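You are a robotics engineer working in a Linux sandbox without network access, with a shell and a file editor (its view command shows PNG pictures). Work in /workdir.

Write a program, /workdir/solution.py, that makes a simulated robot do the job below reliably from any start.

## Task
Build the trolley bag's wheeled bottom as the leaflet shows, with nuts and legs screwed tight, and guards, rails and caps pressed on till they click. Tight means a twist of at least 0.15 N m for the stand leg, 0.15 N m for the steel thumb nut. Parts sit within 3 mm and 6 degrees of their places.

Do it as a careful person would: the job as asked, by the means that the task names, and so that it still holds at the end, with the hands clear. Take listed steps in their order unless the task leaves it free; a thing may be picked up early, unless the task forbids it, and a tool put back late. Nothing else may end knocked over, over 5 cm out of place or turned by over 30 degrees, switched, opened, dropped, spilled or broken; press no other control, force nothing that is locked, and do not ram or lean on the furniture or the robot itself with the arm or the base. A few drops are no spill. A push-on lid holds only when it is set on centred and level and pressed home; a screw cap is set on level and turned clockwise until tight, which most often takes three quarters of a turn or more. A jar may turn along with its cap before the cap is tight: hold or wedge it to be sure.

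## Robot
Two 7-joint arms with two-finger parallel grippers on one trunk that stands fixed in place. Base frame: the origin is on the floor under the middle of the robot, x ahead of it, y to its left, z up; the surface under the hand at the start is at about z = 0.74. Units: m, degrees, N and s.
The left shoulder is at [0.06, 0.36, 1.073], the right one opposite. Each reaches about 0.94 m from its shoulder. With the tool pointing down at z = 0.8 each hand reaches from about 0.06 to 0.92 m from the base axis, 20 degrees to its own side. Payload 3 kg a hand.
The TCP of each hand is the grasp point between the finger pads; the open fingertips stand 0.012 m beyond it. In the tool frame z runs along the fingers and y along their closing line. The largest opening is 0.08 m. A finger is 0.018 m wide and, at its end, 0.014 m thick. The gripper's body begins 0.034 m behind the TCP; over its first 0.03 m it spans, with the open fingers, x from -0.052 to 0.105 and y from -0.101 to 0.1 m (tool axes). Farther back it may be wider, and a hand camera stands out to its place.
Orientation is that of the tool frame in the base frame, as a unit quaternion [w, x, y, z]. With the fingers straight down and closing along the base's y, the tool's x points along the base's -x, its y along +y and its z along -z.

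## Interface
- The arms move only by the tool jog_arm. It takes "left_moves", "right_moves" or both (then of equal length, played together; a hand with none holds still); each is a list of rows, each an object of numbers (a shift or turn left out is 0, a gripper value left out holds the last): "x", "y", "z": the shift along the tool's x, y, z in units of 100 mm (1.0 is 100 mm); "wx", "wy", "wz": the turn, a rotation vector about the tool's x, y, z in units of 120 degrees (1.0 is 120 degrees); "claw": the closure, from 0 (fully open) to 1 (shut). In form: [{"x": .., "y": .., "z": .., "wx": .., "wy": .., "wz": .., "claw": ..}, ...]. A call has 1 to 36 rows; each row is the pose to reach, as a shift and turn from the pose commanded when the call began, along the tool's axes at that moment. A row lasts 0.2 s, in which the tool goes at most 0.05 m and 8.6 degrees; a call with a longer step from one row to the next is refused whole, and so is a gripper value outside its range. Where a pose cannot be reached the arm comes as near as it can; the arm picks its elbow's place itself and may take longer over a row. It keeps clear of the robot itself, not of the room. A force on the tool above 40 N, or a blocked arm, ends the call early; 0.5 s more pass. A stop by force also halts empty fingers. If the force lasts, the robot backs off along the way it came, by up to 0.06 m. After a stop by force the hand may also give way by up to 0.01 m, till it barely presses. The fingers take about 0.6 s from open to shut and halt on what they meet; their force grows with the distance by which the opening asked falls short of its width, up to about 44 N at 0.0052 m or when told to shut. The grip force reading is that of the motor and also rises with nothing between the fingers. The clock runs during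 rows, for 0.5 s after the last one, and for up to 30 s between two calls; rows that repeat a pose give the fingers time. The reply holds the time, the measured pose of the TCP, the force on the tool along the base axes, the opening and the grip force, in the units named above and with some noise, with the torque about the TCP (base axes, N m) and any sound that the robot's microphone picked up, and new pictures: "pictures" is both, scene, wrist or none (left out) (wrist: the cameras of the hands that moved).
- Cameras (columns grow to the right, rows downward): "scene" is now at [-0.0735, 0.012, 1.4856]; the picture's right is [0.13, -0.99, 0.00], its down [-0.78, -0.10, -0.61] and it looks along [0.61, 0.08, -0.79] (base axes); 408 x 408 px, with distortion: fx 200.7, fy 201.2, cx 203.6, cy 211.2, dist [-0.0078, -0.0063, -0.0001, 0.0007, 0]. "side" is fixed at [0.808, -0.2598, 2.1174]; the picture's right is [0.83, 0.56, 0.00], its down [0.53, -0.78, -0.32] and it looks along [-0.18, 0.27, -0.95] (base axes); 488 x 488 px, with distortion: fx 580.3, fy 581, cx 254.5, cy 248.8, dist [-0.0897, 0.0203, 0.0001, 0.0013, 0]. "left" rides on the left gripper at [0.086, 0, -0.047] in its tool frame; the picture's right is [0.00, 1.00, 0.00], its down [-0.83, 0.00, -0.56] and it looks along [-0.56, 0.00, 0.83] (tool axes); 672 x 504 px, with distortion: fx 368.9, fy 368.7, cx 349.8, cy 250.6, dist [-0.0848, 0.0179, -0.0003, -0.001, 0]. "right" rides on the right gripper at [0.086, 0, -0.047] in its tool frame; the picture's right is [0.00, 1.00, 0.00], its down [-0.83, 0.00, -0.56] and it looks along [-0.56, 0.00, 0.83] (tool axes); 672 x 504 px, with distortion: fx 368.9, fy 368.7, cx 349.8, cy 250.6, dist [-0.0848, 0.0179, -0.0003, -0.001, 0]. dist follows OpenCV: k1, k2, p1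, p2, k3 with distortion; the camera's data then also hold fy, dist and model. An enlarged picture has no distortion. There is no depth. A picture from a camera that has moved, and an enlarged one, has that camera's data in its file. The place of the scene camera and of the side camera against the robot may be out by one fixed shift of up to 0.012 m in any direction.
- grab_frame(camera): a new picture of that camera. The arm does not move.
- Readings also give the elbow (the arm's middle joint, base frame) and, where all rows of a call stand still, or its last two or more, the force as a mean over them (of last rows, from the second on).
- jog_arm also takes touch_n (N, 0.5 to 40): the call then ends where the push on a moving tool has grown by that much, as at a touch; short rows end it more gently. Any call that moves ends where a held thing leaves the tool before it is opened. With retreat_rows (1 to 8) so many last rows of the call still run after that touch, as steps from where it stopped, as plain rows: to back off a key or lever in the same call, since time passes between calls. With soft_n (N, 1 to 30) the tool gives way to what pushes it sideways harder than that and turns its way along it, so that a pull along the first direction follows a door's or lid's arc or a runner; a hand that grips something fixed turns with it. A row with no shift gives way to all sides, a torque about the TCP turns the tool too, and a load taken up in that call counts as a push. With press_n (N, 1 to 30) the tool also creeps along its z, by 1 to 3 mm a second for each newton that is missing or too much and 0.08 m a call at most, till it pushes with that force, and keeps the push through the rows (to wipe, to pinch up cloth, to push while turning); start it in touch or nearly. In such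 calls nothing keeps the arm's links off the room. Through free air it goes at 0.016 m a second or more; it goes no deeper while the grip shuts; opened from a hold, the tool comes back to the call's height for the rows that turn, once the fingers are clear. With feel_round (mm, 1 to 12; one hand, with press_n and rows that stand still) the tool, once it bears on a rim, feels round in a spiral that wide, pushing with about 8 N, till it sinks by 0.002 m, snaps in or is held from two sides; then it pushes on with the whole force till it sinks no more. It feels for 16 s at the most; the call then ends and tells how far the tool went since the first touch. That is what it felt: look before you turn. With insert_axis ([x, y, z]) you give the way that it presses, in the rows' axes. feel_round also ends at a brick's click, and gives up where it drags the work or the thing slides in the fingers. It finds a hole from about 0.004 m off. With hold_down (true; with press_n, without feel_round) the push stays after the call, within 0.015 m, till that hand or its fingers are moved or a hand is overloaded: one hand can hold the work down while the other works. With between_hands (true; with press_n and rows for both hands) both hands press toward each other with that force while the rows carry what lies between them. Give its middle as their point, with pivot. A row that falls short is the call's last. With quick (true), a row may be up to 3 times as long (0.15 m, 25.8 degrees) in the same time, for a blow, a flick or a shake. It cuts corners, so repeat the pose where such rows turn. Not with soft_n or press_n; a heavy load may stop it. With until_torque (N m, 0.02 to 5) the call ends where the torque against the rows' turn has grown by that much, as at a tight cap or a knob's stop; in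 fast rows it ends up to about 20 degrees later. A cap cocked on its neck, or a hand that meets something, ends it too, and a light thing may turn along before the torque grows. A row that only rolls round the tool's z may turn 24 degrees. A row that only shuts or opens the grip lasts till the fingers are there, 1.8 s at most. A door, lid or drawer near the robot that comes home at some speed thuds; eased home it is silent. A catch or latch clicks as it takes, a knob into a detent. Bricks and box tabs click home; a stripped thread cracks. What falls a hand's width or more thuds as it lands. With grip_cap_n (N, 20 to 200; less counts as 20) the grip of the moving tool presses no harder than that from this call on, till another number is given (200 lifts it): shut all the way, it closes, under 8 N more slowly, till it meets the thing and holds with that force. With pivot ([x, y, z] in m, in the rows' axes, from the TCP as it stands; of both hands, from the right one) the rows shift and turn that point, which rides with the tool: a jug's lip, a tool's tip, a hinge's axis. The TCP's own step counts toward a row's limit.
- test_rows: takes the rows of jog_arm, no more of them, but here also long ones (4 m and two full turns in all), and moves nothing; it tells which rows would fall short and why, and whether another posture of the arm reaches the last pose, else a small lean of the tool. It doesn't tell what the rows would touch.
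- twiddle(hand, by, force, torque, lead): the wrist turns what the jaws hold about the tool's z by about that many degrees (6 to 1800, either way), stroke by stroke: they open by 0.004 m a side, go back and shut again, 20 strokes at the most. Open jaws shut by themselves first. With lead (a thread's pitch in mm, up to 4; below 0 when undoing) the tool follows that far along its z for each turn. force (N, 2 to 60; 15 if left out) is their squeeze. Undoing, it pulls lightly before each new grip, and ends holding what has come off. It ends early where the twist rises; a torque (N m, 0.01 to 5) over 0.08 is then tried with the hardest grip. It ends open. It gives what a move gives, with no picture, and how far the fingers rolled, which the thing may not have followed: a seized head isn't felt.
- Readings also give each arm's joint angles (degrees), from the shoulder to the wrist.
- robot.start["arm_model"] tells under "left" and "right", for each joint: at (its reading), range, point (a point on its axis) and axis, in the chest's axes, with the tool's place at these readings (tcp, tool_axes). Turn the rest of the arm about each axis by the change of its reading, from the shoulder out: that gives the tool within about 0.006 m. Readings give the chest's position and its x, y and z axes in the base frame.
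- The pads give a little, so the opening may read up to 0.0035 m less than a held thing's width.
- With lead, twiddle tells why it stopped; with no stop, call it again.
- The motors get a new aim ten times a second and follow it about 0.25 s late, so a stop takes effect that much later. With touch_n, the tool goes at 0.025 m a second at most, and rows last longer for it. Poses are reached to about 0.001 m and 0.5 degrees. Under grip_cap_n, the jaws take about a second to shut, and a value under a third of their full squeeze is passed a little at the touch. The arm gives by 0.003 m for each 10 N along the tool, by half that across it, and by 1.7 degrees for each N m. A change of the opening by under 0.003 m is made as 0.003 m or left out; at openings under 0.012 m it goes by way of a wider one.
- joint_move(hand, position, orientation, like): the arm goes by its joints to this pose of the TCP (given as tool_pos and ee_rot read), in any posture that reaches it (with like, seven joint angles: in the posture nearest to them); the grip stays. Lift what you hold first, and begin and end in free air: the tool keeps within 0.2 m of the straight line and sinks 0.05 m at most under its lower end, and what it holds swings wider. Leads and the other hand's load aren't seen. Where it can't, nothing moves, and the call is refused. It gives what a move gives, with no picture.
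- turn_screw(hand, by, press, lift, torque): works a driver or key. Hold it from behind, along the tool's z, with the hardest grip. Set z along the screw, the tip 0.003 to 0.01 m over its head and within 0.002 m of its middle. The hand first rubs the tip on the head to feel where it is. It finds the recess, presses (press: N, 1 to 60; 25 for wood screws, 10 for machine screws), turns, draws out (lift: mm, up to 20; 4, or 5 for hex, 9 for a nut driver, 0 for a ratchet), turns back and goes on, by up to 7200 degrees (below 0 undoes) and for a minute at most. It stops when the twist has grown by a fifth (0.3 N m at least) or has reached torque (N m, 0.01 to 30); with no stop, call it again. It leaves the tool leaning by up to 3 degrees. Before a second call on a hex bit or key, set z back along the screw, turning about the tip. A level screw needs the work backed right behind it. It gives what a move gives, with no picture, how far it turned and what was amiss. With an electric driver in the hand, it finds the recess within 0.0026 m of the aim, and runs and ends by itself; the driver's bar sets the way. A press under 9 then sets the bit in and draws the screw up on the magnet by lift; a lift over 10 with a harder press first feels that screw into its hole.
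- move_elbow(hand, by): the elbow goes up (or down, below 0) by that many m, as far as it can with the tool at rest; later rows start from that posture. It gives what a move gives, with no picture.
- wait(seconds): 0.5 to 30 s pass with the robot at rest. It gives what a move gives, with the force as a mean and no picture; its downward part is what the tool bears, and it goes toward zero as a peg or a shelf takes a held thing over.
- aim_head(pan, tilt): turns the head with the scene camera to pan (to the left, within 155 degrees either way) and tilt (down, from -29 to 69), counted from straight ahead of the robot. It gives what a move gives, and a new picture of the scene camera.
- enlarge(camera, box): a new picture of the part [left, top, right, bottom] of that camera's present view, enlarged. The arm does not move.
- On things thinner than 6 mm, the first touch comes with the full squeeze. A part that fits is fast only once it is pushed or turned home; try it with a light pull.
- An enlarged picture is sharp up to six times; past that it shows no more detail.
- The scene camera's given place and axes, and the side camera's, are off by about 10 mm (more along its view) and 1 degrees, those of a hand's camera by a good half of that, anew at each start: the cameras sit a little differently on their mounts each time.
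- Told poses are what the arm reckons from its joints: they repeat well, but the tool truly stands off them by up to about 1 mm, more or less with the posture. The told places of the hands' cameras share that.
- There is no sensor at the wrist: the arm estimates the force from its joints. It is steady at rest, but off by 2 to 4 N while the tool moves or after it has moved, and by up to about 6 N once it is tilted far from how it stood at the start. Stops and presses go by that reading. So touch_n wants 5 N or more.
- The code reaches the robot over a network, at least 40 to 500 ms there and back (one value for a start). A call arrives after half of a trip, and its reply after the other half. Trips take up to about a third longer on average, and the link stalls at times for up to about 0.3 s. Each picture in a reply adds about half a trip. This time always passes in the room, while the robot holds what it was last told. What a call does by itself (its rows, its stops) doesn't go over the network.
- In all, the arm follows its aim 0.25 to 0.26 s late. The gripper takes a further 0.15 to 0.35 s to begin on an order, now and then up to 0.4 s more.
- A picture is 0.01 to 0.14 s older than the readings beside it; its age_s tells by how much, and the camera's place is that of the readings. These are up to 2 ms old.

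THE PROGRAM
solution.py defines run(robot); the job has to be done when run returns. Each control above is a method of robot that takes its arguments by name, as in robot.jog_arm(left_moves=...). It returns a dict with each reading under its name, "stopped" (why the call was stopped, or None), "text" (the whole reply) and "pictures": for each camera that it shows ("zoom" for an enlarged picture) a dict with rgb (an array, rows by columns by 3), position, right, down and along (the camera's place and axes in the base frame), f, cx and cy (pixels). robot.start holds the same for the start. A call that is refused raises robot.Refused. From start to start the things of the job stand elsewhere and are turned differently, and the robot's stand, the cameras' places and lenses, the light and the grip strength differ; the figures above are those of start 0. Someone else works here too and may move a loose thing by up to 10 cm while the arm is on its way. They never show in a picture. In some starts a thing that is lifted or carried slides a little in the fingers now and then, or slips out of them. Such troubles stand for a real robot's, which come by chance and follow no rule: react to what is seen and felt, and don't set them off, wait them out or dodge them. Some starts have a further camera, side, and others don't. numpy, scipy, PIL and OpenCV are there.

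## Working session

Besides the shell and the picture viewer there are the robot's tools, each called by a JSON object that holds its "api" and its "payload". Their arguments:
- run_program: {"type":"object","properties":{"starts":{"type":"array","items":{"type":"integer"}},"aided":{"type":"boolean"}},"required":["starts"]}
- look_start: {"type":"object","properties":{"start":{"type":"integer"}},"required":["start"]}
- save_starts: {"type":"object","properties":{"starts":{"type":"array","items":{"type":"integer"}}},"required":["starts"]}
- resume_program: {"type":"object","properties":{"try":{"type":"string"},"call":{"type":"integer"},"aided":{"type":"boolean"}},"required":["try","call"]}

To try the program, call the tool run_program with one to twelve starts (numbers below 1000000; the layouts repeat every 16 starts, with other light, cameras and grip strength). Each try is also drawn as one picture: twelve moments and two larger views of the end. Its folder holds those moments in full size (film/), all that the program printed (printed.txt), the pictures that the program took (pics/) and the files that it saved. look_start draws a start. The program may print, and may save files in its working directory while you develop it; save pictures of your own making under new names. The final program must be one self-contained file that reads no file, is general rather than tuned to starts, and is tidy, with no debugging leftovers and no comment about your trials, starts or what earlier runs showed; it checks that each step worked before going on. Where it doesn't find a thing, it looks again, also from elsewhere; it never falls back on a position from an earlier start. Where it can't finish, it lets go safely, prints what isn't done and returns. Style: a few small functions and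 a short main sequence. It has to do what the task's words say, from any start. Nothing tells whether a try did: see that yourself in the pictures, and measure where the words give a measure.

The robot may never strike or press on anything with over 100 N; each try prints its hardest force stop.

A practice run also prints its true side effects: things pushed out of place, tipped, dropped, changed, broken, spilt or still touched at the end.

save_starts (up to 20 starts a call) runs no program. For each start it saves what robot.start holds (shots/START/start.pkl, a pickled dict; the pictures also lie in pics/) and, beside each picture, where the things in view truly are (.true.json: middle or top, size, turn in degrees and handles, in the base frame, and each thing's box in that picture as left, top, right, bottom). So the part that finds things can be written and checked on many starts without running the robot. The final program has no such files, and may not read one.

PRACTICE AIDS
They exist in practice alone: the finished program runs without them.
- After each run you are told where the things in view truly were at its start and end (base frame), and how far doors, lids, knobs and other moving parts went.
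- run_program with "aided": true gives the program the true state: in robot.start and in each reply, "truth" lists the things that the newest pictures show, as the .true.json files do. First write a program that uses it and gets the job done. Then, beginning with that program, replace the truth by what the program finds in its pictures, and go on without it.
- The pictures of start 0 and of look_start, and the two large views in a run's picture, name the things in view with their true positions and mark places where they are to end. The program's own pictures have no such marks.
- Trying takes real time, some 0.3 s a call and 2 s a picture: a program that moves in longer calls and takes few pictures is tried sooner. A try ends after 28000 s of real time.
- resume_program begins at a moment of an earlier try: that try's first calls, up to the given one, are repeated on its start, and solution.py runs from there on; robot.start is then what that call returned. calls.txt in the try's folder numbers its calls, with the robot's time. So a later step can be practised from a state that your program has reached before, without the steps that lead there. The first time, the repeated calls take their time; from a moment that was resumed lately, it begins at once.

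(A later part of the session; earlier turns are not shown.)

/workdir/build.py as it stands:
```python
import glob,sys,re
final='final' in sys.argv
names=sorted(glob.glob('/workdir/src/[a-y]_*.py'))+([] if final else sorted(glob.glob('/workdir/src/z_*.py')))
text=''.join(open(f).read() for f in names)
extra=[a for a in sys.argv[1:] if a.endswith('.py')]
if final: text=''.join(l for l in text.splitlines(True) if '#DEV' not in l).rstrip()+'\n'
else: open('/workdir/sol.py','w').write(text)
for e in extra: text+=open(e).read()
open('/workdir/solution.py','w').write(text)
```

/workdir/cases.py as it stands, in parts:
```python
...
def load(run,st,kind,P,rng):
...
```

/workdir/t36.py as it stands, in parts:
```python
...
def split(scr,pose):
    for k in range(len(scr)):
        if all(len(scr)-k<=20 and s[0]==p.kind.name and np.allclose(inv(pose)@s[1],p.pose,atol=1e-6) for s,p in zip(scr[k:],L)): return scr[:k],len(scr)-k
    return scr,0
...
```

View /workdir/v/a.png

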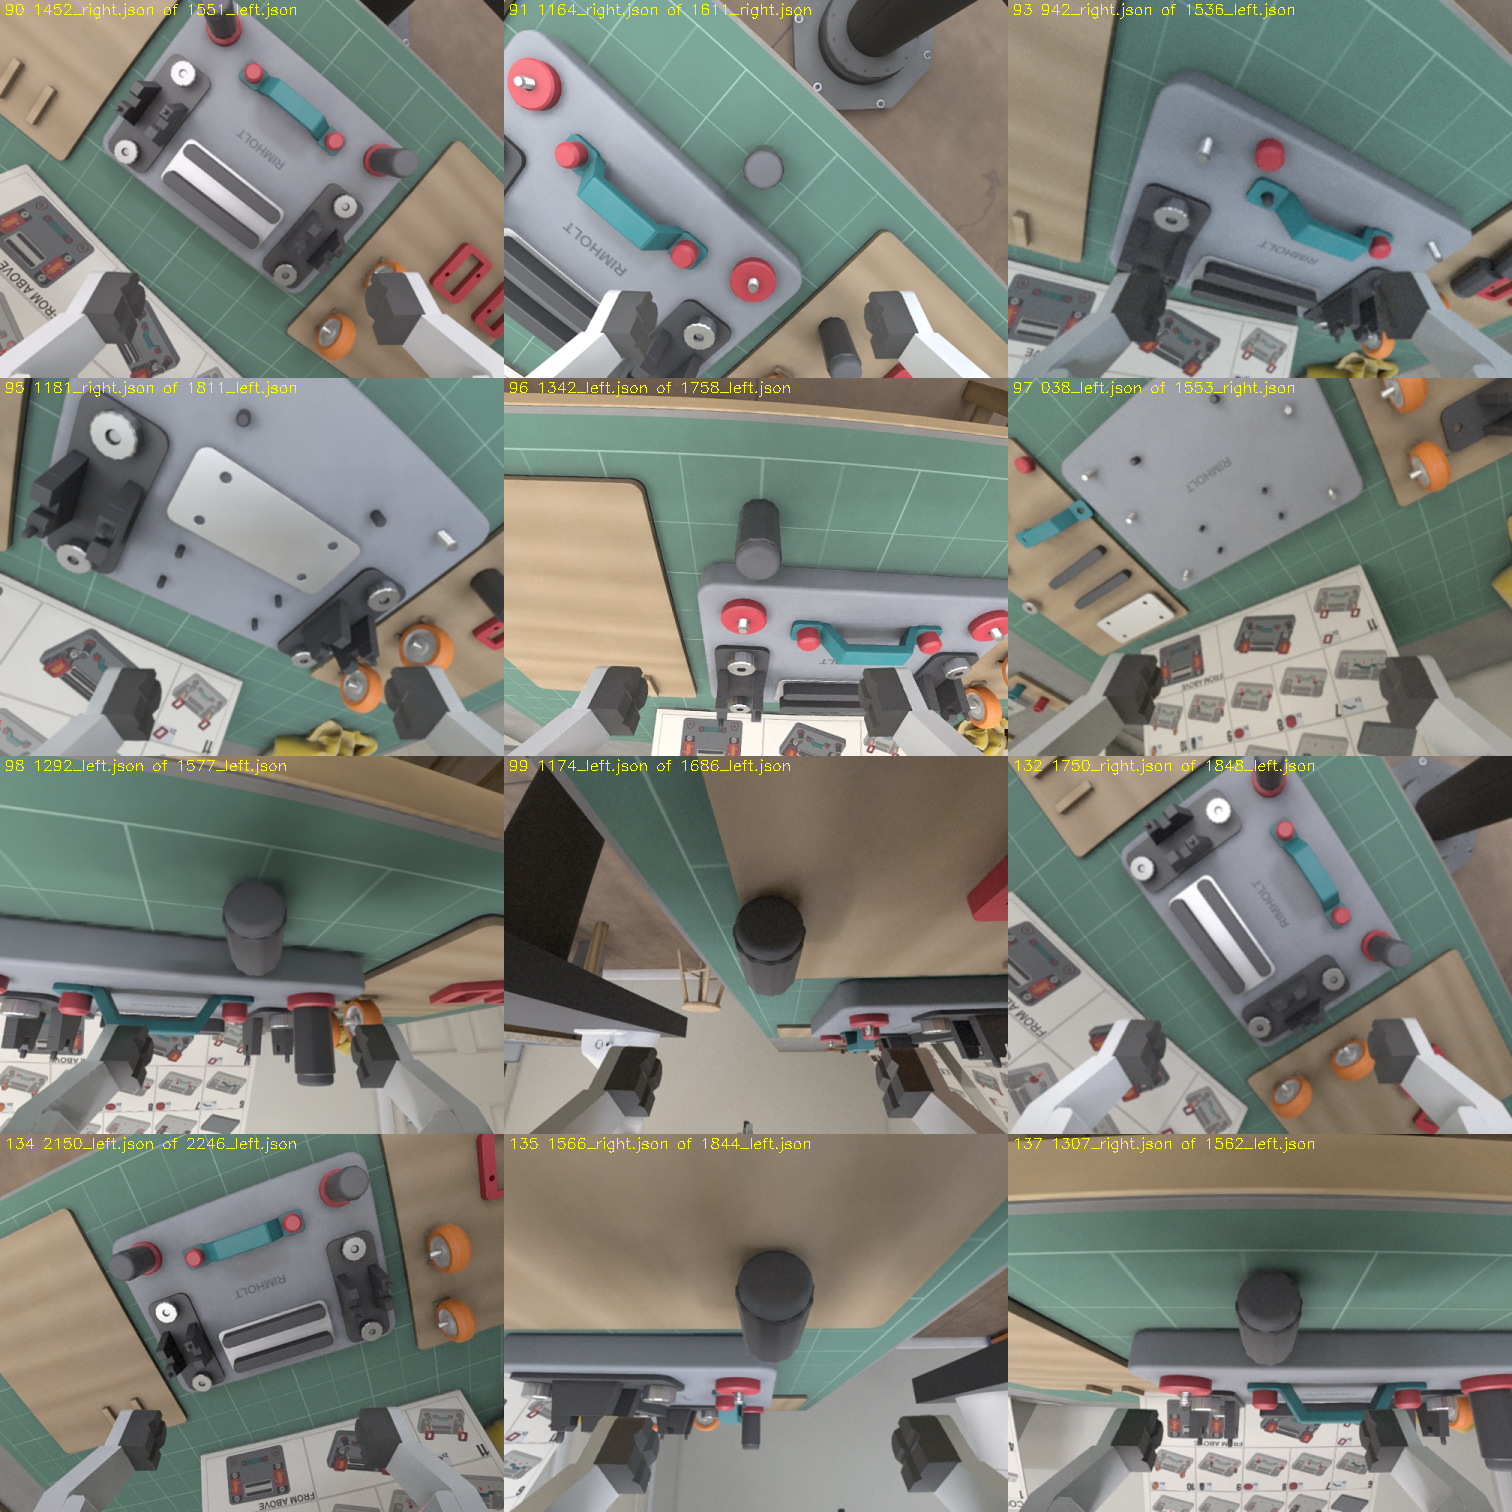

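```bash
cd /workdir && cat > t83.py <<'E'
import glob,cv2,numpy as np,json,sys
H={90:(.47,.02,-90),91:(.533,-.074,-93),93:(.584,-.025,-92),95:(.58,.024,-91),96:(.529,.119,-92),97:(.576,-.082,-90),98:(.477,.022,-94),99:(.575,.028,-91),132:(.573,-.082,-89),134:(.669,.121,-91),135:(.577,.114,-93),137:(.424,.08,-90)}
def crops(run,H):
  ims=[]
  for s,(x,y,a) in H.items():
    d=f'runs/{run}_start{s}'
    js=sorted(glob.glob(d+'/pics/*.json'),key=lambda p:-int(p.split('/')[-1].split('_')[0]))
    u=np.array([np.cos(np.radians(a)),np.sin(np.radians(a)),0])
    for k in(1,-1):
        P=np.array([x,y,.778])+k*.054*u
        for j in js:
            c=json.load(open(j)); q=(P-c['position'])@np.array([c['right'],c['down'],c['along']]).T
            n=q[:2]/q[2]; n=n*(1+c['dist'][0]*(n@n)+c['dist'][1]*(n@n)**2); uv=n*c['f']+(c['cx'],c['cy'])
            if q[2]>0 and q[:2]@q[:2]<1.4*q[2]**2 and (uv>45).all() and uv[0]<630 and uv[1]<330 and c['position'][2]-P[2]>.6*q[2]: break
        im=cv2.imread(j[:-4]+'png'); im=(255*(im/255.)**(1/1.4)).astype(np.uint8)
        r=int(.035*c['f']/q[2]); im=cv2.resize(cv2.getRectSubPix(im,(2*r,2*r),tuple(map(float,uv))),(240,240),interpolation=cv2.INTER_CUBIC)
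        cv2.putText(im,f'{s} '+j.split('/')[-1][:-5]+'/'+js[0].split('/')[-1].split('_')[0],(4,14),0,.5,(0,255,255)); ims.append(im)
  cv2.imwrite('v/a.png',np.vstack([np.hstack(ims[k:k+6]) for k in range(0,len(ims),6)]))
if __name__=='__main__': crops('045',H)
E
python3 t83.py
```

```text
(no output)
```

View /workdir/v/a.png

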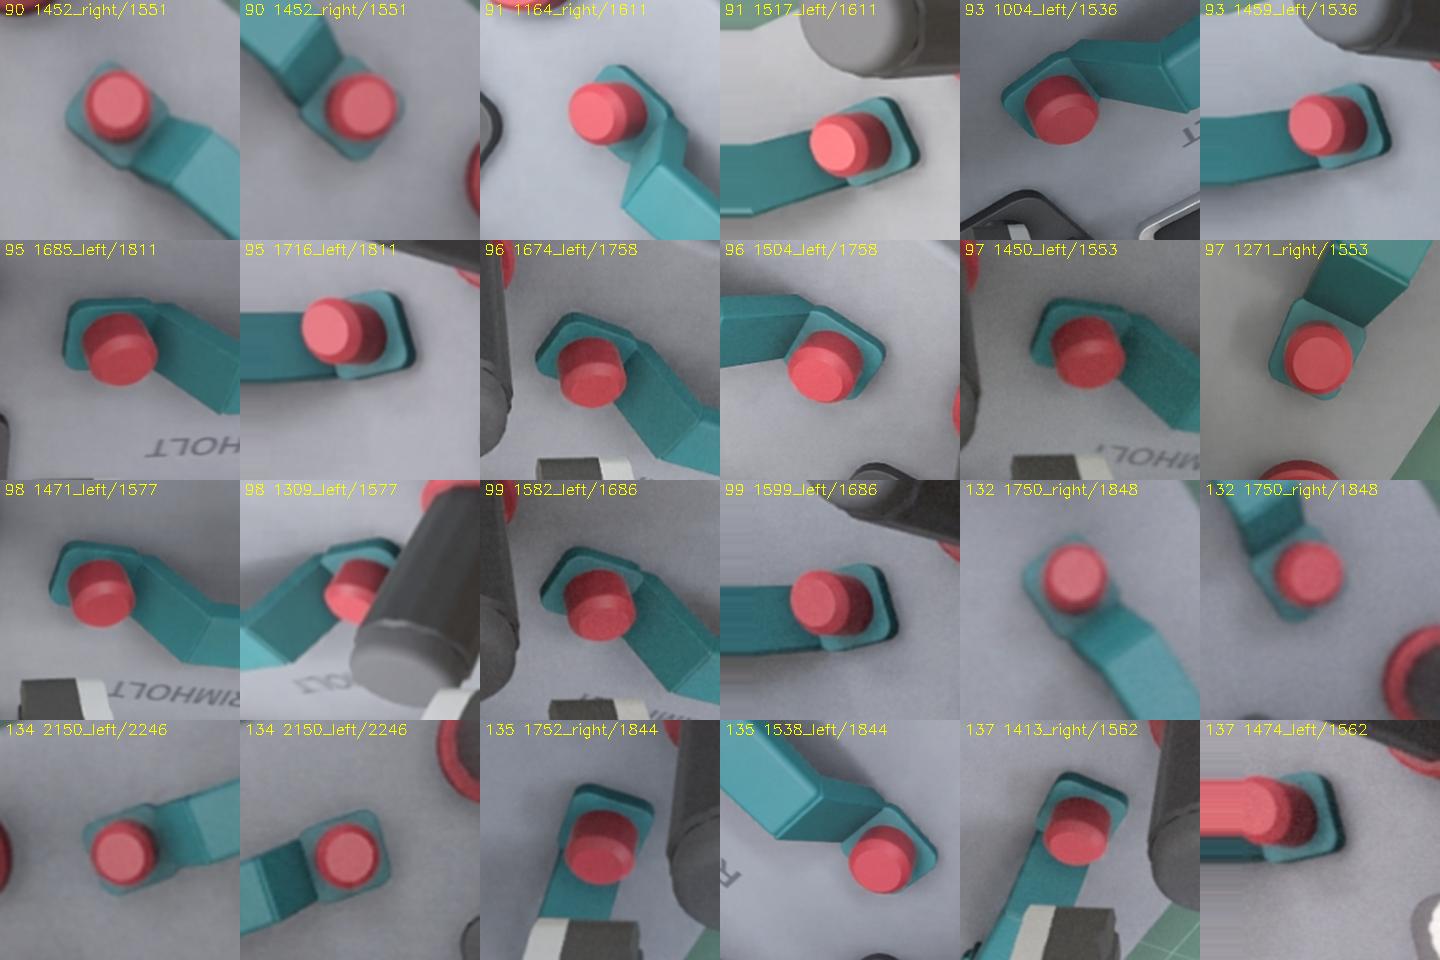

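```bash
cd /workdir && python3 - <<'E'
import glob,json,numpy as np
d='runs/045_start134'
calls=[l.split() for l in open(d+'/calls.txt')]
js=sorted(glob.glob(d+'/pics/*.json'),key=lambda p:int(p.split('/')[-1].split('_')[0]))
g=[c for c in calls if c[3]=='grab_frame']
print(len(js),len(g),len(calls))
js=[j for j in js if not j.split('/')[-1].startswith('000')]
prev=0
out=[]
for j,c in zip(js,g):
    p=json.load(open(j)); a=np.array(p['along']); pos=np.array(p['position']); t=pos+a*(0.76-pos[2])/a[2]
    out.append(f"{j.split('/')[-1][:-5].replace('right','r').replace('left','l')}:{int(c[0])-prev}({t[0]*100:.0f},{t[1]*100:.0f})"); prev=int(c[0])
print(' '.join(out))
E
grep -c "force" runs/044_start86/log.txt; grep -h -i "stopped" runs/044_*/log.txt | sed -E 's/.*E [0-9.]+//' | sed -E 's/[0-9.]+/N/g' | cut -c1-100 | sort | uniq -c | sort -rn | head -12
```

```text
451 447 2169
003_r:3(63,3) 006_r:2(75,13) 008_r:2(73,15) 011_r:2(75,8) 013_r:2(76,13) 016_r:2(87,12) 018_r:2(86,-17) 021_r:2(67,-17) 025_l:3(75,12) 027_l:2(71,10) 031_l:3(73,16) 033_l:2(76,12) 036_l:2(87,13) 038_l:2(87,42) 041_l:2(67,43) 044_l:2(94,44) 046_l:2(94,44) 049_l:2(91,43) 059_l:8(79,23) 065_l:5(80,23) 069_l:3(85,52) 071_l:2(86,52) 074_l:2(82,51) 082_l:7(78,1) 088_l:5(78,1) 091_l:2(77,23) 101_l:9(69,13) 105_r:3(59,-27) 107_r:2(58,-27) 111_l:3(59,-28) 113_l:2(59,-29) 116_l:2(57,-26) 125_l:8(74,23) 131_l:6(75,22) 156_l:23(75,23) 168_l:10(75,23) 182_l:12(75,23) 195_l:11(75,23) 207_l:11(75,23) 219_l:11(74,23) 231_l:10(74,23) 241_l:9(74,23) 253_l:11(74,23) 261_l:8(74,23) 270_l:8(74,23) 279_l:8(74,23) 287_l:8(74,23) 297_l:9(74,23) 306_l:9(74,22) 315_l:8(74,22) 325_l:10(74,22) 333_l:7(74,22) 338_l:5(71,21) 344_l:6(71,21) 350_l:6(71,22) 356_l:6(71,23) 362_l:6(71,24) 368_l:5(74,22) 375_l:7(74,22) 381_l:6(71,20)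 384_l:3(71,21) 386_l:2(71,21) 388_l:2(71,21) 390_l:2(71,21) 396_l:6(71,22) 399_l:2(71,22) 401_l:2(71,22) 405_l:4(74,22) 411_l:6(71,21) 413_l:2(71,21) 415_l:2(71,21) 419_l:4(74,22) 422_r:3(68,-32) 424_r:2(67,-32) 427_r:2(65,-34) 436_r:9(55,9) 445_l:9(59,10) 447_l:2(61,9) 450_l:2(57,11) 457_l:7(63,21) 463_l:6(64,22) 487_l:23(63,22) 497_l:9(63,21) 506_l:9(63,21) 518_l:11(63,21) 527_l:8(63,21) 535_l:8(63,21) 542_l:7(61,20) 548_l:6(61,21) 555_l:6(60,22) 561_l:6(60,23) 567_l:6(61,23) 571_l:4(63,22) 579_l:8(63,22) 586_l:7(61,20) 589_l:3(61,21) 591_l:2(61,21) 593_l:2(61,21) 595_l:2(61,21) 597_l:2(61,21) 601_l:4(63,22) 608_l:6(61,20) 614_l:6(61,21) 616_l:2(61,21) 618_l:2(60,21) 622_l:4(63,22) 626_r:4(65,-25) 628_r:2(64,-25) 630_r:2(61,-26) 639_r:9(73,-1) 647_r:7(74,1) 670_r:23(73,1) 682_r:11(73,-0) 691_r:9(73,1) 703_r:11(73,1) 712_r:9(73,1) 720_r:8(73,-0) 728_r:7(73,1) 733_r:5(71,-2) 736_r:3(70,-1) 740_r:4(70,-1) 746_r:6(70,0) 752_r:6(70,1) 758_r:6(71,2) 762_r:4(72,1) 771_r:9(73,-1) 777_r:6(71,-2) 784_r:6(70,-1) 787_r:3(70,-0) 789_r:2(70,-0) 792_r:3(70,0) 797_r:5(70,1) 799_r:2(70,1) 801_r:2(70,1) 803_r:2(70,1) 807_r:4(72,1) 815_r:8(71,-2) 818_r:3(71,-1) 820_r:2(70,-1) 824_r:4(72,-0) 832_r:8(71,-2) 836_r:4(71,-1) 838_r:2(71,-1) 840_r:2(70,-1) 842_r:2(70,-1) 844_r:2(70,-0) 846_r:2(70,-0) 851_r:4(73,0) 854_r:3(86,-30) 856_r:2(86,-29) 858_r:2(84,-31) 868_r:10(55,10) 877_l:9(59,10) 879_l:2(60,9) 881_l:2(51,15) 889_l:7(59,5) 901_l:12(58,3) 903_l:2(60,2) 905_l:2(50,4) 913_l:8(58,15) 925_l:11(59,18) 927_l:2(61,17) 931_r:4(57,21) 933_r:2(59,21) 935_r:2(56,18) 944_l:9(69,12) 946_l:2(67,1) 948_l:2(65,-3) 950_l:2(78,14) 952_l:2(77,43) 954_l:2(58,43) 956_l:2(55,16) 960_r:4(76,9) 962_r:2(76,-20) 964_r:2(57,-20) 966_r:2(54,7) 970_l:3(59,17) 972_l:2(60,20) 975_r:3(59,20) 977_r:2(56,22) 979_r:2(57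,17) 989_r:10(62,-1) 996_r:7(63,1) 1000_l:3(67,-1) 1002_l:2(69,2) 1004_l:2(82,10) 1012_l:8(51,11) 1020_l:8(59,10) 1022_l:2(61,13) 1026_r:4(58,12) 1028_r:2(56,15) 1030_r:2(64,11) 1040_l:9(69,12) 1042_l:2(67,1) 1044_l:2(65,-3) 1046_l:2(80,7) 1048_l:2(79,36) 1050_l:2(60,36) 1052_l:2(58,9) 1054_l:2(69,59) 1058_r:4(79,16) 1060_r:2(79,-13) 1062_r:2(60,-13) 1064_r:2(57,14) 1066_r:2(70,-34) 1069_l:3(58,10) 1071_l:2(57,6) 1074_l:2(62,6) 1076_l:2(61,2) 1078_l:2(62,14) 1080_l:2(61,10) 1082_l:2(59,10) 1084_l:2(58,7) 1087_r:3(58,14) 1089_r:2(60,11) 1091_r:2(56,11) 1100_r:9(55,10) 1108_l:8(59,11) 1110_l:2(58,7) 1114_r:4(59,13) 1117_r:2(60,11) 1119_r:2(60,12) 1127_r:8(62,1) 1135_l:8(59,3) 1137_l:2(58,0) 1141_r:4(59,6) 1143_r:2(60,4) 1145_r:2(56,3) 1154_r:9(63,-1) 1162_r:8(63,1) 1186_r:23(63,1) 1193_r:7(63,1) 1200_r:7(63,1) 1208_r:8(63,1) 1215_r:7(63,1) 1224_r:9(63,1) 1233_r:9(63,1) 1244_r:10(63,1) 1252_r:8(63,1) 1260_r:8(63,1) 1268_r:8(63,-0) 1276_r:8(63,1) 1283_r:7(63,-0) 1291_r:8(63,1) 1297_r:5(61,-1) 1300_r:3(61,-1) 1304_r:4(61,-0) 1307_r:3(61,-0) 1309_r:2(60,0) 1312_r:3(60,0) 1314_r:2(60,1) 1317_r:3(61,1) 1319_r:2(61,1) 1321_r:2(61,1) 1327_r:6(61,2) 1331_r:4(63,1) 1340_r:9(63,0) 1346_r:6(61,-1) 1348_r:2(61,-1) 1350_r:2(61,-1) 1354_r:4(63,-0) 1362_r:8(61,-1) 1364_r:2(61,-1) 1366_r:2(61,-1) 1370_r:4(63,-0) 1373_r:3(87,-13) 1375_r:2(86,-14) 1377_r:2(84,-14) 1386_r:9(64,11) 1397_l:10(68,11) 1399_l:2(69,10) 1401_l:2(65,12) 1410_l:9(72,13) 1415_l:5(72,13) 1419_r:4(75,-13) 1421_r:2(74,-13) 1423_r:2(73,-16) 1430_r:7(57,9) 1440_l:10(59,11) 1443_l:3(61,10) 1446_l:3(57,12) 1454_l:8(74,13) 1464_l:9(74,13) 1468_r:4(79,-13) 1470_r:2(79,-13) 1472_r:2(77,-15) 1476_l:4(70,10) 1479_l:3(74,13) 1481_l:2(73,9) 1485_l:4(79,15) 1487_l:2(78,44) 1489_l:2(59,44) 1491_l:2(56,17) 1494_r:3(77,10) 1497_r:3(77,-19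) 1500_r:3(58,-19) 1504_r:4(56,7) 1507_r:2(72,-17) 1509_r:2(72,-17) 1511_r:2(71,-20) 1521_l:10(70,10) 1523_l:2(74,13) 1525_l:2(72,9) 1527_l:2(81,7) 1529_l:2(80,37) 1531_l:2(61,37) 1533_l:2(59,10) 1535_l:2(71,58) 1539_r:4(80,17) 1541_r:2(79,-12) 1543_r:2(60,-12) 1545_r:2(58,14) 1547_r:2(71,-34) 1549_r:2(72,-17) 1551_r:2(72,-19) 1553_r:2(71,-17) 1564_l:11(70,10) 1566_l:2(75,13) 1568_l:2(73,8) 1570_l:2(85,19) 1573_l:2(85,48) 1575_l:2(65,49) 1577_l:2(63,22) 1579_l:2(75,70) 1583_r:4(84,5) 1585_r:2(84,-24) 1587_r:2(65,-24) 1589_r:2(60,4) 1591_r:2(75,-45) 1593_r:2(72,-17) 1595_r:2(72,-18) 1597_r:2(71,-24) 1606_r:9(57,6) 1615_l:9(60,11) 1617_l:2(62,10) 1619_l:2(57,12) 1626_l:7(71,13) 1636_l:9(71,12) 1640_r:4(69,-13) 1642_r:2(69,-13) 1644_r:2(67,-15) 1653_r:9(61,10) 1660_r:7(60,10) 1663_r:3(62,-9) 1665_r:2(61,-10) 1667_r:2(58,-11) 1676_r:9(60,15) 1684_r:8(60,15) 1687_r:3(62,-15) 1689_r:2(62,-16) 1691_r:2(58,-17) 1700_r:9(60,4) 1706_r:6(60,4) 1710_l:4(59,49) 1712_l:2(59,49) 1714_l:2(55,47) 1723_l:9(58,23) 1731_l:7(58,23) 1734_l:3(60,59) 1736_l:2(60,59) 1738_l:2(57,57) 1748_l:10(58,1) 1754_l:6(58,1) 1757_l:3(78,43) 1759_l:2(79,43) 1761_l:2(75,44) 1768_l:7(67,17) 1780_l:12(69,15) 1782_l:2(71,15) 1784_l:2(72,18) 1792_l:8(66,25) 1801_l:9(69,16) 1804_l:2(72,15) 1806_l:2(67,16) 1816_l:10(59,23) 1851_l:35(60,22) 1860_l:9(60,23) 1870_l:10(60,23) 1879_l:9(60,23) 1888_l:9(60,23) 1893_l:5(59,21) 1899_l:6(58,21) 1903_l:3(58,21) 1905_l:2(58,21) 1907_l:2(58,21) 1909_l:2(58,21) 1915_l:6(58,22) 1921_l:6(58,22) 1927_l:6(58,22) 1931_l:4(60,22) 1940_l:9(60,22) 1946_l:6(58,21) 1948_l:2(58,21) 1950_l:2(58,21) 1954_l:4(60,23) 1960_l:6(58,21) 1962_l:2(58,21) 1964_l:2(58,21) 1968_l:4(60,23) 1971_l:3(64,34) 1973_l:2(65,34) 1975_l:2(60,35) 1982_l:7(65,11) 1992_l:10(69,10) 1994_l:2(71,9) 1997_l:3(60,9) 2007_l:10(67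,24) 2016_l:9(69,15) 2018_l:2(72,14) 2020_l:2(67,16) 2027_l:7(59,1) 2062_l:34(60,-1) 2071_l:9(60,1) 2082_l:11(59,1) 2090_l:8(60,1) 2098_l:8(59,1) 2108_l:10(59,-1) 2115_l:7(57,-0) 2117_l:2(57,0) 2119_l:2(57,0) 2123_l:4(59,1) 2128_l:5(57,-0) 2130_l:2(57,-0) 2132_l:2(57,-0) 2136_l:4(59,1) 2138_l:2(71,22) 2150_l:12(77,11) 2152_l:2(79,33) 2154_l:2(80,33) 2156_l:2(76,33) 2165_l:8(79,23) 2172_l:7(78,23) 2175_l:3(88,33) 2177_l:2(88,33) 2179_l:2(87,33) 2188_l:9(81,1) 2194_l:6(80,1) 2197_l:3(70,42) 2199_l:2(71,42) 2201_l:2(67,42) 2211_l:10(79,23) 2222_l:11(78,23) 2225_l:3(71,54) 2227_l:2(71,54) 2229_l:2(68,55) 2236_l:7(78,1) 2246_l:10(78,1)
26
    164  stopped in row N (left hand): the force on the tool changed by as much as was asked; the commanded 
    151  stopped in row N (right hand): the force on the tool changed by as much as was asked; the commanded
     97  stopped in row N (right hand): the torque grew by the amount asked; the commanded pose is now the m
     44  stopped in row N (left hand): the torque grew by the amount asked; the commanded pose is now the me
     10 TROUBLE the right arm was stopped on its way
     10  stopped in row N (right hand): the held thing left the tool; the commanded pose is now the measured
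      5 TROUBLE the left arm was stopped on its way
      3  heard: thud stopped in row N (left hand): the held thing left the tool; the commanded pose is now t
      3  heard: snap stopped in row N (right hand): the force on the tool changed by as much as was asked; t
      2  stopped in row N (left hand): the held thing left the tool; the commanded pose is now the measured 
      1  the right tool went since the first touch: [N, N, -N] heard: snap stopped in row N (right hand): it
      1  the right tool went since the first touch: [-N, N, -N] heard: snap stopped in row N (right hand): i
```

```bash
cd /workdir && python3 build.py && cmp final_045.py runs/045_start134/solution.py && echo kept
```

```text
kept
```

{"api": "run_program", "payload": {"starts": [134,90,132,150], "aided": true}}

```text
start 134: the program ran to its end; ended at 3226 s after 1915 calls; force stops 10, the hardest at 40 N; side effects: none; picture: runs/046_start134/film.png
truly, at the start (base frame, m): wheel cradle middle [0.815, 0.508, 0.772], turned -90.0 degrees; trolley wheel middle [0.84, 0.332, 0.776], turned 2.0 degrees; red leg collar middle [0.567, 0.479, 0.752], turned 1.0 degrees; wheel cradle middle [0.885, 0.436, 0.772], turned -97.0 degrees; trolley wheel middle [0.75, 0.332, 0.776], turned 3.0 degrees; red leg collar middle [0.581, 0.583, 0.744], turned -133.0 degrees; kick plate middle [0.845, -0.135, 0.758], turned -90.0 degrees; teal grab handle middle [0.669, -0.135, 0.762], turned -90.0 degrees; steel thumb nut middle [0.85, -0.291, 0.752], turned -178.0 degrees; steel thumb nut middle [0.661, -0.318, 0.746], turned 97.0 degrees; steel thumb nut middle [0.572, -0.268, 0.754], turned 28.0 degrees; steel thumb nut middle [0.629, -0.255, 0.754], turned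 90.0 degrees; red wheel guard middle [0.689, 0.531, 0.752], turned 22.0 degrees; red wheel guard middle [0.682, 0.42, 0.752], turned -90.0 degrees; stand leg middle [0.757, 0.427, 0.762], turned -72.0 degrees; stand leg middle [0.616, 0.342, 0.762], turned -55.0 degrees
truly, at the end (base frame, m): wheel cradle middle [0.763, 0.012, 0.792], turned -90.0 degrees; trolley wheel middle [0.764, 0.013, 0.802], turned 180.0 degrees; red leg collar middle [0.652, 0.014, 0.772], turned -47.0 degrees; wheel cradle middle [0.768, 0.228, 0.792], turned -91.0 degrees; trolley wheel middle [0.768, 0.229, 0.802], turned 179.0 degrees; red leg collar middle [0.654, 0.23, 0.772], turned -165.0 degrees; kick plate middle [0.791, 0.12, 0.77], turned 89.0 degrees; teal grab handle middle [0.67, 0.121, 0.782], turned -91.0 degrees; steel thumb nut middle [0.714, 0.013, 0.779], turned 114.0 degrees; steel thumb nut middle [0.717, 0.229, 0.779], turned 129.0 degrees; steel thumb nut middle [0.817, 0.228, 0.779], turned 87.0 degrees; steel thumb nut middle [0.814, 0.012, 0.779], turned 89.0 degrees; red wheel guard middle [0.763, 0.012, 0.814], turned 90.0 degrees; red wheel guard middle [0.768, 0.228, 0.814], turned -91.0 degrees; stand leg middle [0.654, 0.23, 0.803], turned -11.0 degrees; stand leg middle [0.651, 0.014, 0.803], turned -59.0 degrees
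Trying again: the fingers do not get down to the part.
Trying again: the fingers have missed the part.

start 90: the program ran to its end; ended at 2885 s after 1848 calls; force stops 0; side effects: none; picture: runs/046_start90/film.png
truly, at the start (base frame, m): wheel cradle middle [0.677, 0.455, 0.771], turned 82.0 degrees; trolley wheel middle [0.64, 0.232, 0.776], turned 7.0 degrees; red leg collar middle [0.393, 0.408, 0.752], turned -90.0 degrees; wheel cradle middle [0.615, 0.32, 0.772], turned -90.0 degrees; trolley wheel middle [0.55, 0.232, 0.776], turned 7.0 degrees; red leg collar middle [0.393, 0.32, 0.752], turned -90.0 degrees; kick plate middle [0.645, -0.235, 0.758], turned -90.0 degrees; teal grab handle middle [0.469, -0.235, 0.762], turned -90.0 degrees; steel thumb nut middle [0.518, -0.416, 0.746], turned -174.0 degrees; steel thumb nut middle [0.42, -0.35, 0.754], turned -87.0 degrees; steel thumb nut middle [0.382, -0.394, 0.75], turned 103.0 degrees; steel thumb nut middle [0.675, -0.391, 0.751], turned -165.0 degrees; red wheel guard middle [0.482, 0.408, 0.752], turned -90.0 degrees; red wheel guard middle [0.482, 0.32, 0.752], turned -90.0 degrees; stand leg middle [0.465, 0.232, 0.774], turned 90.0 degrees; stand leg middle [0.406, 0.267, 0.761], turned 52.0 degrees
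truly, at the end (base frame, m): wheel cradle middle [0.564, -0.087, 0.792], turned 90.0 degrees; trolley wheel middle [0.565, 0.129, 0.802], turned -1.0 degrees; red leg collar middle [0.453, 0.13, 0.772], turned -133.0 degrees; wheel cradle middle [0.566, 0.128, 0.792], turned -91.0 degrees; trolley wheel middle [0.563, -0.087, 0.802], turned 0.0 degrees; red leg collar middle [0.452, -0.086, 0.772], turned -88.0 degrees; kick plate middle [0.591, 0.021, 0.77], turned -90.0 degrees; teal grab handle middle [0.47, 0.021, 0.782], turned -90.0 degrees; steel thumb nut middle [0.516, 0.129, 0.779], turned -86.0 degrees; steel thumb nut middle [0.616, 0.128, 0.779], turned -72.0 degrees; steel thumb nut middle [0.514, -0.087, 0.779], turned 8.0 degrees; steel thumb nut middle [0.614, -0.088, 0.779], turned 153.0 degrees; red wheel guard middle [0.564, -0.087, 0.814], turned -90.0 degrees; red wheel guard middle [0.566, 0.128, 0.814], turned -91.0 degrees; stand leg middle [0.451, -0.087, 0.803], turned 140.0 degrees; stand leg middle [0.453, 0.129, 0.803], turned 132.0 degrees
Trying again: the left arm was stopped on its way.
Trying again: the right arm was stopped on its way.
Trying again: the nut is not on its thread.
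Trying again: the nut is not where it was seen.
Trying again: the nut is not where it was seen.
Trying again: the cap is not where it was seen.

start 132: the program ran to its end; ended at 3460 s after 1772 calls; force stops 0; side effects: none; picture: runs/046_start132/film.png
truly, at the start (base frame, m): wheel cradle middle [0.715, 0.308, 0.772], turned -90.0 degrees; trolley wheel middle [0.74, 0.132, 0.776], turned 8.0 degrees; red leg collar middle [0.492, 0.356, 0.749], turned -11.0 degrees; wheel cradle middle [0.715, 0.22, 0.772], turned -90.0 degrees; trolley wheel middle [0.65, 0.132, 0.776], turned 8.0 degrees; red leg collar middle [0.467, 0.271, 0.752], turned -117.0 degrees; kick plate middle [0.745, -0.335, 0.758], turned -90.0 degrees; teal grab handle middle [0.567, -0.358, 0.762], turned -113.0 degrees; steel thumb nut middle [0.723, -0.495, 0.75], turned 128.0 degrees; steel thumb nut middle [0.463, -0.485, 0.752], turned -108.0 degrees; steel thumb nut middle [0.604, -0.459, 0.754], turned 106.0 degrees; steel thumb nut middle [0.549, -0.509, 0.746], turned 137.0 degrees; red wheel guard middle [0.594, 0.309, 0.752], turned 28.0 degrees; red wheel guard middle [0.582, 0.22, 0.752], turned -90.0 degrees; stand leg middle [0.553, 0.092, 0.761], turned -77.0 degrees; stand leg middle [0.464, 0.17, 0.761], turned 79.0 degrees
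truly, at the end (base frame, m): wheel cradle middle [0.666, -0.187, 0.792], turned -93.0 degrees; trolley wheel middle [0.676, 0.028, 0.802], turned 177.0 degrees; red leg collar middle [0.554, -0.183, 0.772], turned 28.0 degrees; wheel cradle middle [0.676, 0.028, 0.792], turned -93.0 degrees; trolley wheel middle [0.666, -0.187, 0.802], turned -3.0 degrees; red leg collar middle [0.564, 0.033, 0.772], turned -131.0 degrees; kick plate middle [0.697, -0.08, 0.77], turned -92.0 degrees; teal grab handle middle [0.577, -0.075, 0.782], turned -93.0 degrees; steel thumb nut middle [0.717, -0.189, 0.779], turned 78.0 degrees; steel thumb nut middle [0.617, -0.185, 0.779], turned -27.0 degrees; steel thumb nut middle [0.626, 0.031, 0.779], turned 117.0 degrees; steel thumb nut middle [0.726, 0.027, 0.779], turned -124.0 degrees; red wheel guard middle [0.666, -0.187, 0.814], turned 87.0 degrees; red wheel guard middle [0.676, 0.028, 0.814], turned -93.0 degrees; stand leg middle [0.554, -0.183, 0.803], turned 77.0 degrees; stand leg middle [0.563, 0.033, 0.803], turned -145.0 degrees
Trying again: the nut is not where it was seen.
Trying again: the nut is not where it was seen.
Trying again: no nut is to be seen.
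Trying again: the nut is not where it was seen.

start 150: the program ran to its end; ended at 3054 s after 1941 calls; force stops 6, the hardest at 40 N; side effects: none; picture: runs/046_start150/film.png
truly, at the start (base frame, m): wheel cradle middle [0.815, 0.508, 0.772], turned -90.0 degrees; trolley wheel middle [0.84, 0.332, 0.776], turned 2.0 degrees; red leg collar middle [0.567, 0.479, 0.752], turned 1.0 degrees; wheel cradle middle [0.885, 0.436, 0.772], turned -97.0 degrees; trolley wheel middle [0.75, 0.332, 0.776], turned 3.0 degrees; red leg collar middle [0.581, 0.583, 0.744], turned -133.0 degrees; kick plate middle [0.845, -0.135, 0.758], turned -90.0 degrees; teal grab handle middle [0.669, -0.135, 0.762], turned -90.0 degrees; steel thumb nut middle [0.85, -0.291, 0.752], turned -178.0 degrees; steel thumb nut middle [0.661, -0.318, 0.746], turned 97.0 degrees; steel thumb nut middle [0.572, -0.268, 0.754], turned 28.0 degrees; steel thumb nut middle [0.629, -0.255, 0.754], turned 90.0 degrees; red wheel guard middle [0.689, 0.531, 0.752], turned 22.0 degrees; red wheel guard middle [0.682, 0.42, 0.752], turned -90.0 degrees; stand leg middle [0.757, 0.427, 0.762], turned -72.0 degrees; stand leg middle [0.616, 0.342, 0.762], turned -55.0 degrees
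truly, at the end (base frame, m): wheel cradle middle [0.764, 0.01, 0.792], turned -91.0 degrees; trolley wheel middle [0.764, 0.01, 0.802], turned 180.0 degrees; red leg collar middle [0.654, 0.227, 0.772], turned -29.0 degrees; wheel cradle middle [0.767, 0.227, 0.792], turned -91.0 degrees; trolley wheel middle [0.767, 0.227, 0.802], turned 179.0 degrees; red leg collar middle [0.651, 0.011, 0.772], turned 151.0 degrees; kick plate middle [0.79, 0.119, 0.77], turned 89.0 degrees; teal grab handle middle [0.671, 0.12, 0.782], turned -91.0 degrees; steel thumb nut middle [0.714, 0.012, 0.779], turned 141.0 degrees; steel thumb nut middle [0.717, 0.228, 0.779], turned 102.0 degrees; steel thumb nut middle [0.817, 0.226, 0.779], turned 84.0 degrees; red wheel guard middle [0.764, 0.01, 0.814], turned 90.0 degrees; red wheel guard middle [0.767, 0.227, 0.814], turned -91.0 degrees; stand leg middle [0.654, 0.228, 0.803], turned -56.0 degrees; stand leg middle [0.651, 0.012, 0.803], turned 112.0 degrees; skid rail middle [0.809, 0.119, 0.779], turned -90.0 degrees
Trying again: the nut has slipped in the fingers.
Trying again: the cap has slipped in the fingers.
Trying again: the part does not click home.
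```

```bash
cd /workdir && cp final_045.py solution.py && for s in 134 150; do echo "== $s"; grep -n -E "stopped" runs/046_start$s/log.txt | grep -v -E "changed by as much|torque grew" | cut -c1-330; grep -n -E "^STATE|TROUBLE" runs/046_start$s/log.txt | tr '\n' ';'; echo; done
```

```text
== 134
824:   . 1116.4 r 30 {'until_torque': 0.25} [739.7   1.9 789.8] [-28.4  -0.1   0. ] [0.2, -1.3, 1.7] 0.08 0.0309 J 31 64 -5 61 5 56 54 E 1.14 stops so far: 1, the hardest at 40 N stopped in row 5 (right hand): the force on the tool passed its limit at 40 N (the readings are from after the stop); the commanded pose is now the mea
915:   . 1276.9 r 30 {'until_torque': 0.25} [736.1  -0.6 791. ] [29.   0.1  0. ] [1.2, 1.3, -1.8] 0.25 0.0248 J 24 62 6 63 -6 55 2 E 1.15 stops so far: 2, the hardest at 40 N stopped in row 10 (right hand): the force on the tool passed its limit at 40 N (the readings are from after the stop); the commanded pose is now the measur
977:   . 1328.9 r 30 {'until_torque': 0.25} [735.6  -0.4 789.7] [29.1  0.1  0.1] [-1.4, 0.4, 1.4] 0.18 0.0239 J 24 62 6 63 -6 55 2 E 1.15 stops so far: 3, the hardest at 40 N stopped in row 20 (right hand): the force on the tool passed its limit at 40 N (the readings are from after the stop); the commanded pose is now the measur
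1155:   . 1507.6 r 30 {'until_torque': 0.25} [634.    0.1 789.7] [-16.3   0.    0. ] [-0.2, 0.4, -0.1] 0.17 0.0309 J 34 46 -2 95 2 40 47 E 1.24 stops so far: 4, the hardest at 40 N stopped in row 5 (right hand): the force on the tool passed its limit at 40 N (the readings are from after the stop); the commanded pose is now the m
1193:   . 1571.2 r 1  [634.1   0.9 791.5] [28.6 -0.   0.1] [-0.5, -0.7, 0.3] 0.04 0.025 J 27 46 6 95 -7 40 8 E 1.24 stops so far: 5, the hardest at 40 N stopped in row 1 (right hand): the force on the tool passed its limit at 40 N (the readings are from after the stop); the commanded pose is now the measured one
1208:   . 1585.5 r 30 {'until_torque': 0.25} [633.5   0.7 789.9] [-16.4  -0.1   0. ] [-2.1, 0.3, 1.1] 0.28 0.0306 J 35 46 -3 95 3 39 47 E 1.24 stops so far: 6, the hardest at 40 N stopped in row 5 (right hand): the force on the tool passed its limit at 40 N (the readings are from after the stop); the commanded pose is now the me
1219:   . 1605.7 r 30 {'until_torque': 0.25} [633.    0.5 790.1] [-17.    0.1  -0. ] [-1.3, -0.1, 2.3] 0.17 0.0307 J 35 45 -3 95 3 40 47 E 1.24 stops so far: 7, the hardest at 40 N stopped in row 5 (right hand): the force on the tool passed its limit at 40 N (the readings are from after the stop); the commanded pose is now the m
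1232:   . 1633.7 r 30 {'until_torque': 0.25} [632.1  -0.8 789.5] [-17.4   0.    0. ] [0.1, -1.9, 0.5] 0.08 0.0312 J 35 45 -3 96 3 39 48 E 1.24 stops so far: 8, the hardest at 40 N stopped in row 25 (right hand): the force on the tool passed its limit at 40 N (the readings are from after the stop); the commanded pose is now the m
1244:   . 1649.3 r 30 {'until_torque': 0.25} [631.2  -1.  790.2] [28.6  0.4  0.2] [-1.4, 0.5, 0.4] 0.23 0.0247 J 27 45 6 95 -6 40 7 E 1.24 stops so far: 9, the hardest at 40 N stopped in row 10 (right hand): the force on the tool passed its limit at 40 N (the readings are from after the stop); the commanded pose is now the measu
1780:   . 2264.7 r 7 {'touch_n': 9} [ 599.9 -103.5  765. ] [25.3  0.1  0.2] [0.5, 0.2, 0.7] 0.27 0.0257 J 3 41 21 113 -28 31 18 E 1.26 stops so far: 10, the hardest at 40 N stopped in row 7 (right hand): the force on the tool passed its limit at 40 N (the readings are from after the stop); the commanded pose is now the measured 
1824:   . 2313.9 r 6 {'press_n': 12, 'insert_axis': [0.019575448833078966, -0.0029244237356065086, 0.9998041055870882], 'feel_round': 3} [591.8  61.9 788.6] [72.8 -1.1 -0.1] [0.7, -0.1, -0.2] 0.25 0.0179 J 13 51 30 94 -33 43 -16 E 1.22 the right tool went since the first touch: [-0.0007, 0.0036, -0.0006] heard: snap stops so far
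37:STATE 0 60.0;66:STATE 1 105.8;99:STATE 2 139.6;482:STATE 3 646.1;748:STATE 4 1028.7;1060:STATE 5 1387.7;1531:STATE 6 1910.0;1594:STATE 7 1988.0;1615:TROUBLE the fingers do not get down to the part;1694:STATE 8 2168.9;1732:STATE 9 2210.9;1765:STATE 10 2246.1;1799:STATE 11 2280.7;1831:STATE 12 2316.5;1850:TROUBLE the fingers have missed the part;1915:STATE 13 2434.9;1945:STATE 14 2465.8;2225:STATE 15 2775.8;2456:STATE 16 3049.0;2503:STATE 17 3100.4;2539:STATE 18 3135.6;2578:STATE 19 3176.3;
== 150
581:   . 675.0 r 1  [ 659.4 -320.1  755.7] [54.3  0.1  0.1] [-1.6, -1.1, 2.9] -0.02 0.0244 J -6 40 9 113 -13 28 -42 E 1.26 stops so far: 1, the hardest at 40 N stopped in row 1 (right hand): the force on the tool passed its limit at 40 N (the readings are from after the stop); the commanded pose is now the measured one
1024:   . 1309.7 r 30 {'until_torque': 0.25} [746.4  -1.5 789.6] [-13.9   0.1  -0. ] [0.8, -0.8, -1.0] 0.04 0.033 J 24 65 7 58 -8 57 45 E 1.13 stops so far: 2, the hardest at 40 N stopped in row 16 (right hand): the force on the tool passed its limit at 40 N (the readings are from after the stop); the commanded pose is now the m
1071:   . 1344.5 r 30 {'until_torque': 0.25} [746.6  -0.7 789.8] [-15.1   0.    0. ] [-0.1, 1.7, 0.4] -0.02 0.0307 J 25 65 5 58 -6 57 45 E 1.13 stops so far: 3, the hardest at 40 N stopped in row 6 (right hand): the force on the tool passed its limit at 40 N (the readings are from after the stop); the commanded pose is now the m
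1645:   . 1971.3 r 1  [ 601.4 -162.3  763.7] [13.6  0.   0. ] [-0.6, -0.8, 0.9] -0.1 0.0178 J -1 38 19 118 -26 28 24 E 1.27 stops so far: 4, the hardest at 40 N stopped in row 1 (right hand): the force on the tool passed its limit at 40 N (the readings are from after the stop); the commanded pose is now the measured one
1654:   . 1985.2 r 18 {'touch_n': 7} [ 601.1 -161.9  764.4] [13.6  0.4 -0.2] [0.0, -1.7, -0.2] -0.01 0.0258 J -1 38 19 118 -26 28 24 E 1.27 stops so far: 5, the hardest at 40 N stopped in row 17 (right hand): the force on the tool passed its limit at 40 N (the readings are from after the stop); the commanded pose is now the meas
1704:   . 2058.9 r 1  [ 600.6 -162.4  763.7] [30.   0.3 -0.1] [0.5, -1.3, 0.0] -0.09 0.0183 J -4 39 22 118 -30 29 10 E 1.27 stops so far: 6, the hardest at 40 N stopped in row 1 (right hand): the force on the tool passed its limit at 40 N (the readings are from after the stop); the commanded pose is now the measured one
37:STATE 0 56.6;68:STATE 1 102.4;98:STATE 2 132.4;566:STATE 3 652.2;594:TROUBLE the nut has slipped in the fingers;890:STATE 4 1074.4;1208:STATE 5 1441.0;1388:STATE 6 1680.0;1451:STATE 7 1749.7;1523:STATE 8 1833.3;1563:STATE 9 1892.3;1595:STATE 10 1923.2;1628:STATE 11 1952.7;1658:TROUBLE the cap has slipped in the fingers;1724:TROUBLE the part does not click home;1804:STATE 12 2215.1;1840:STATE 13 2259.4;1874:STATE 14 2294.6;2200:STATE 15 2618.3;2478:STATE 16 2891.9;2528:STATE 17 2944.6;2560:STATE 18 2972.1;2597:STATE 19 3007.8;
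```

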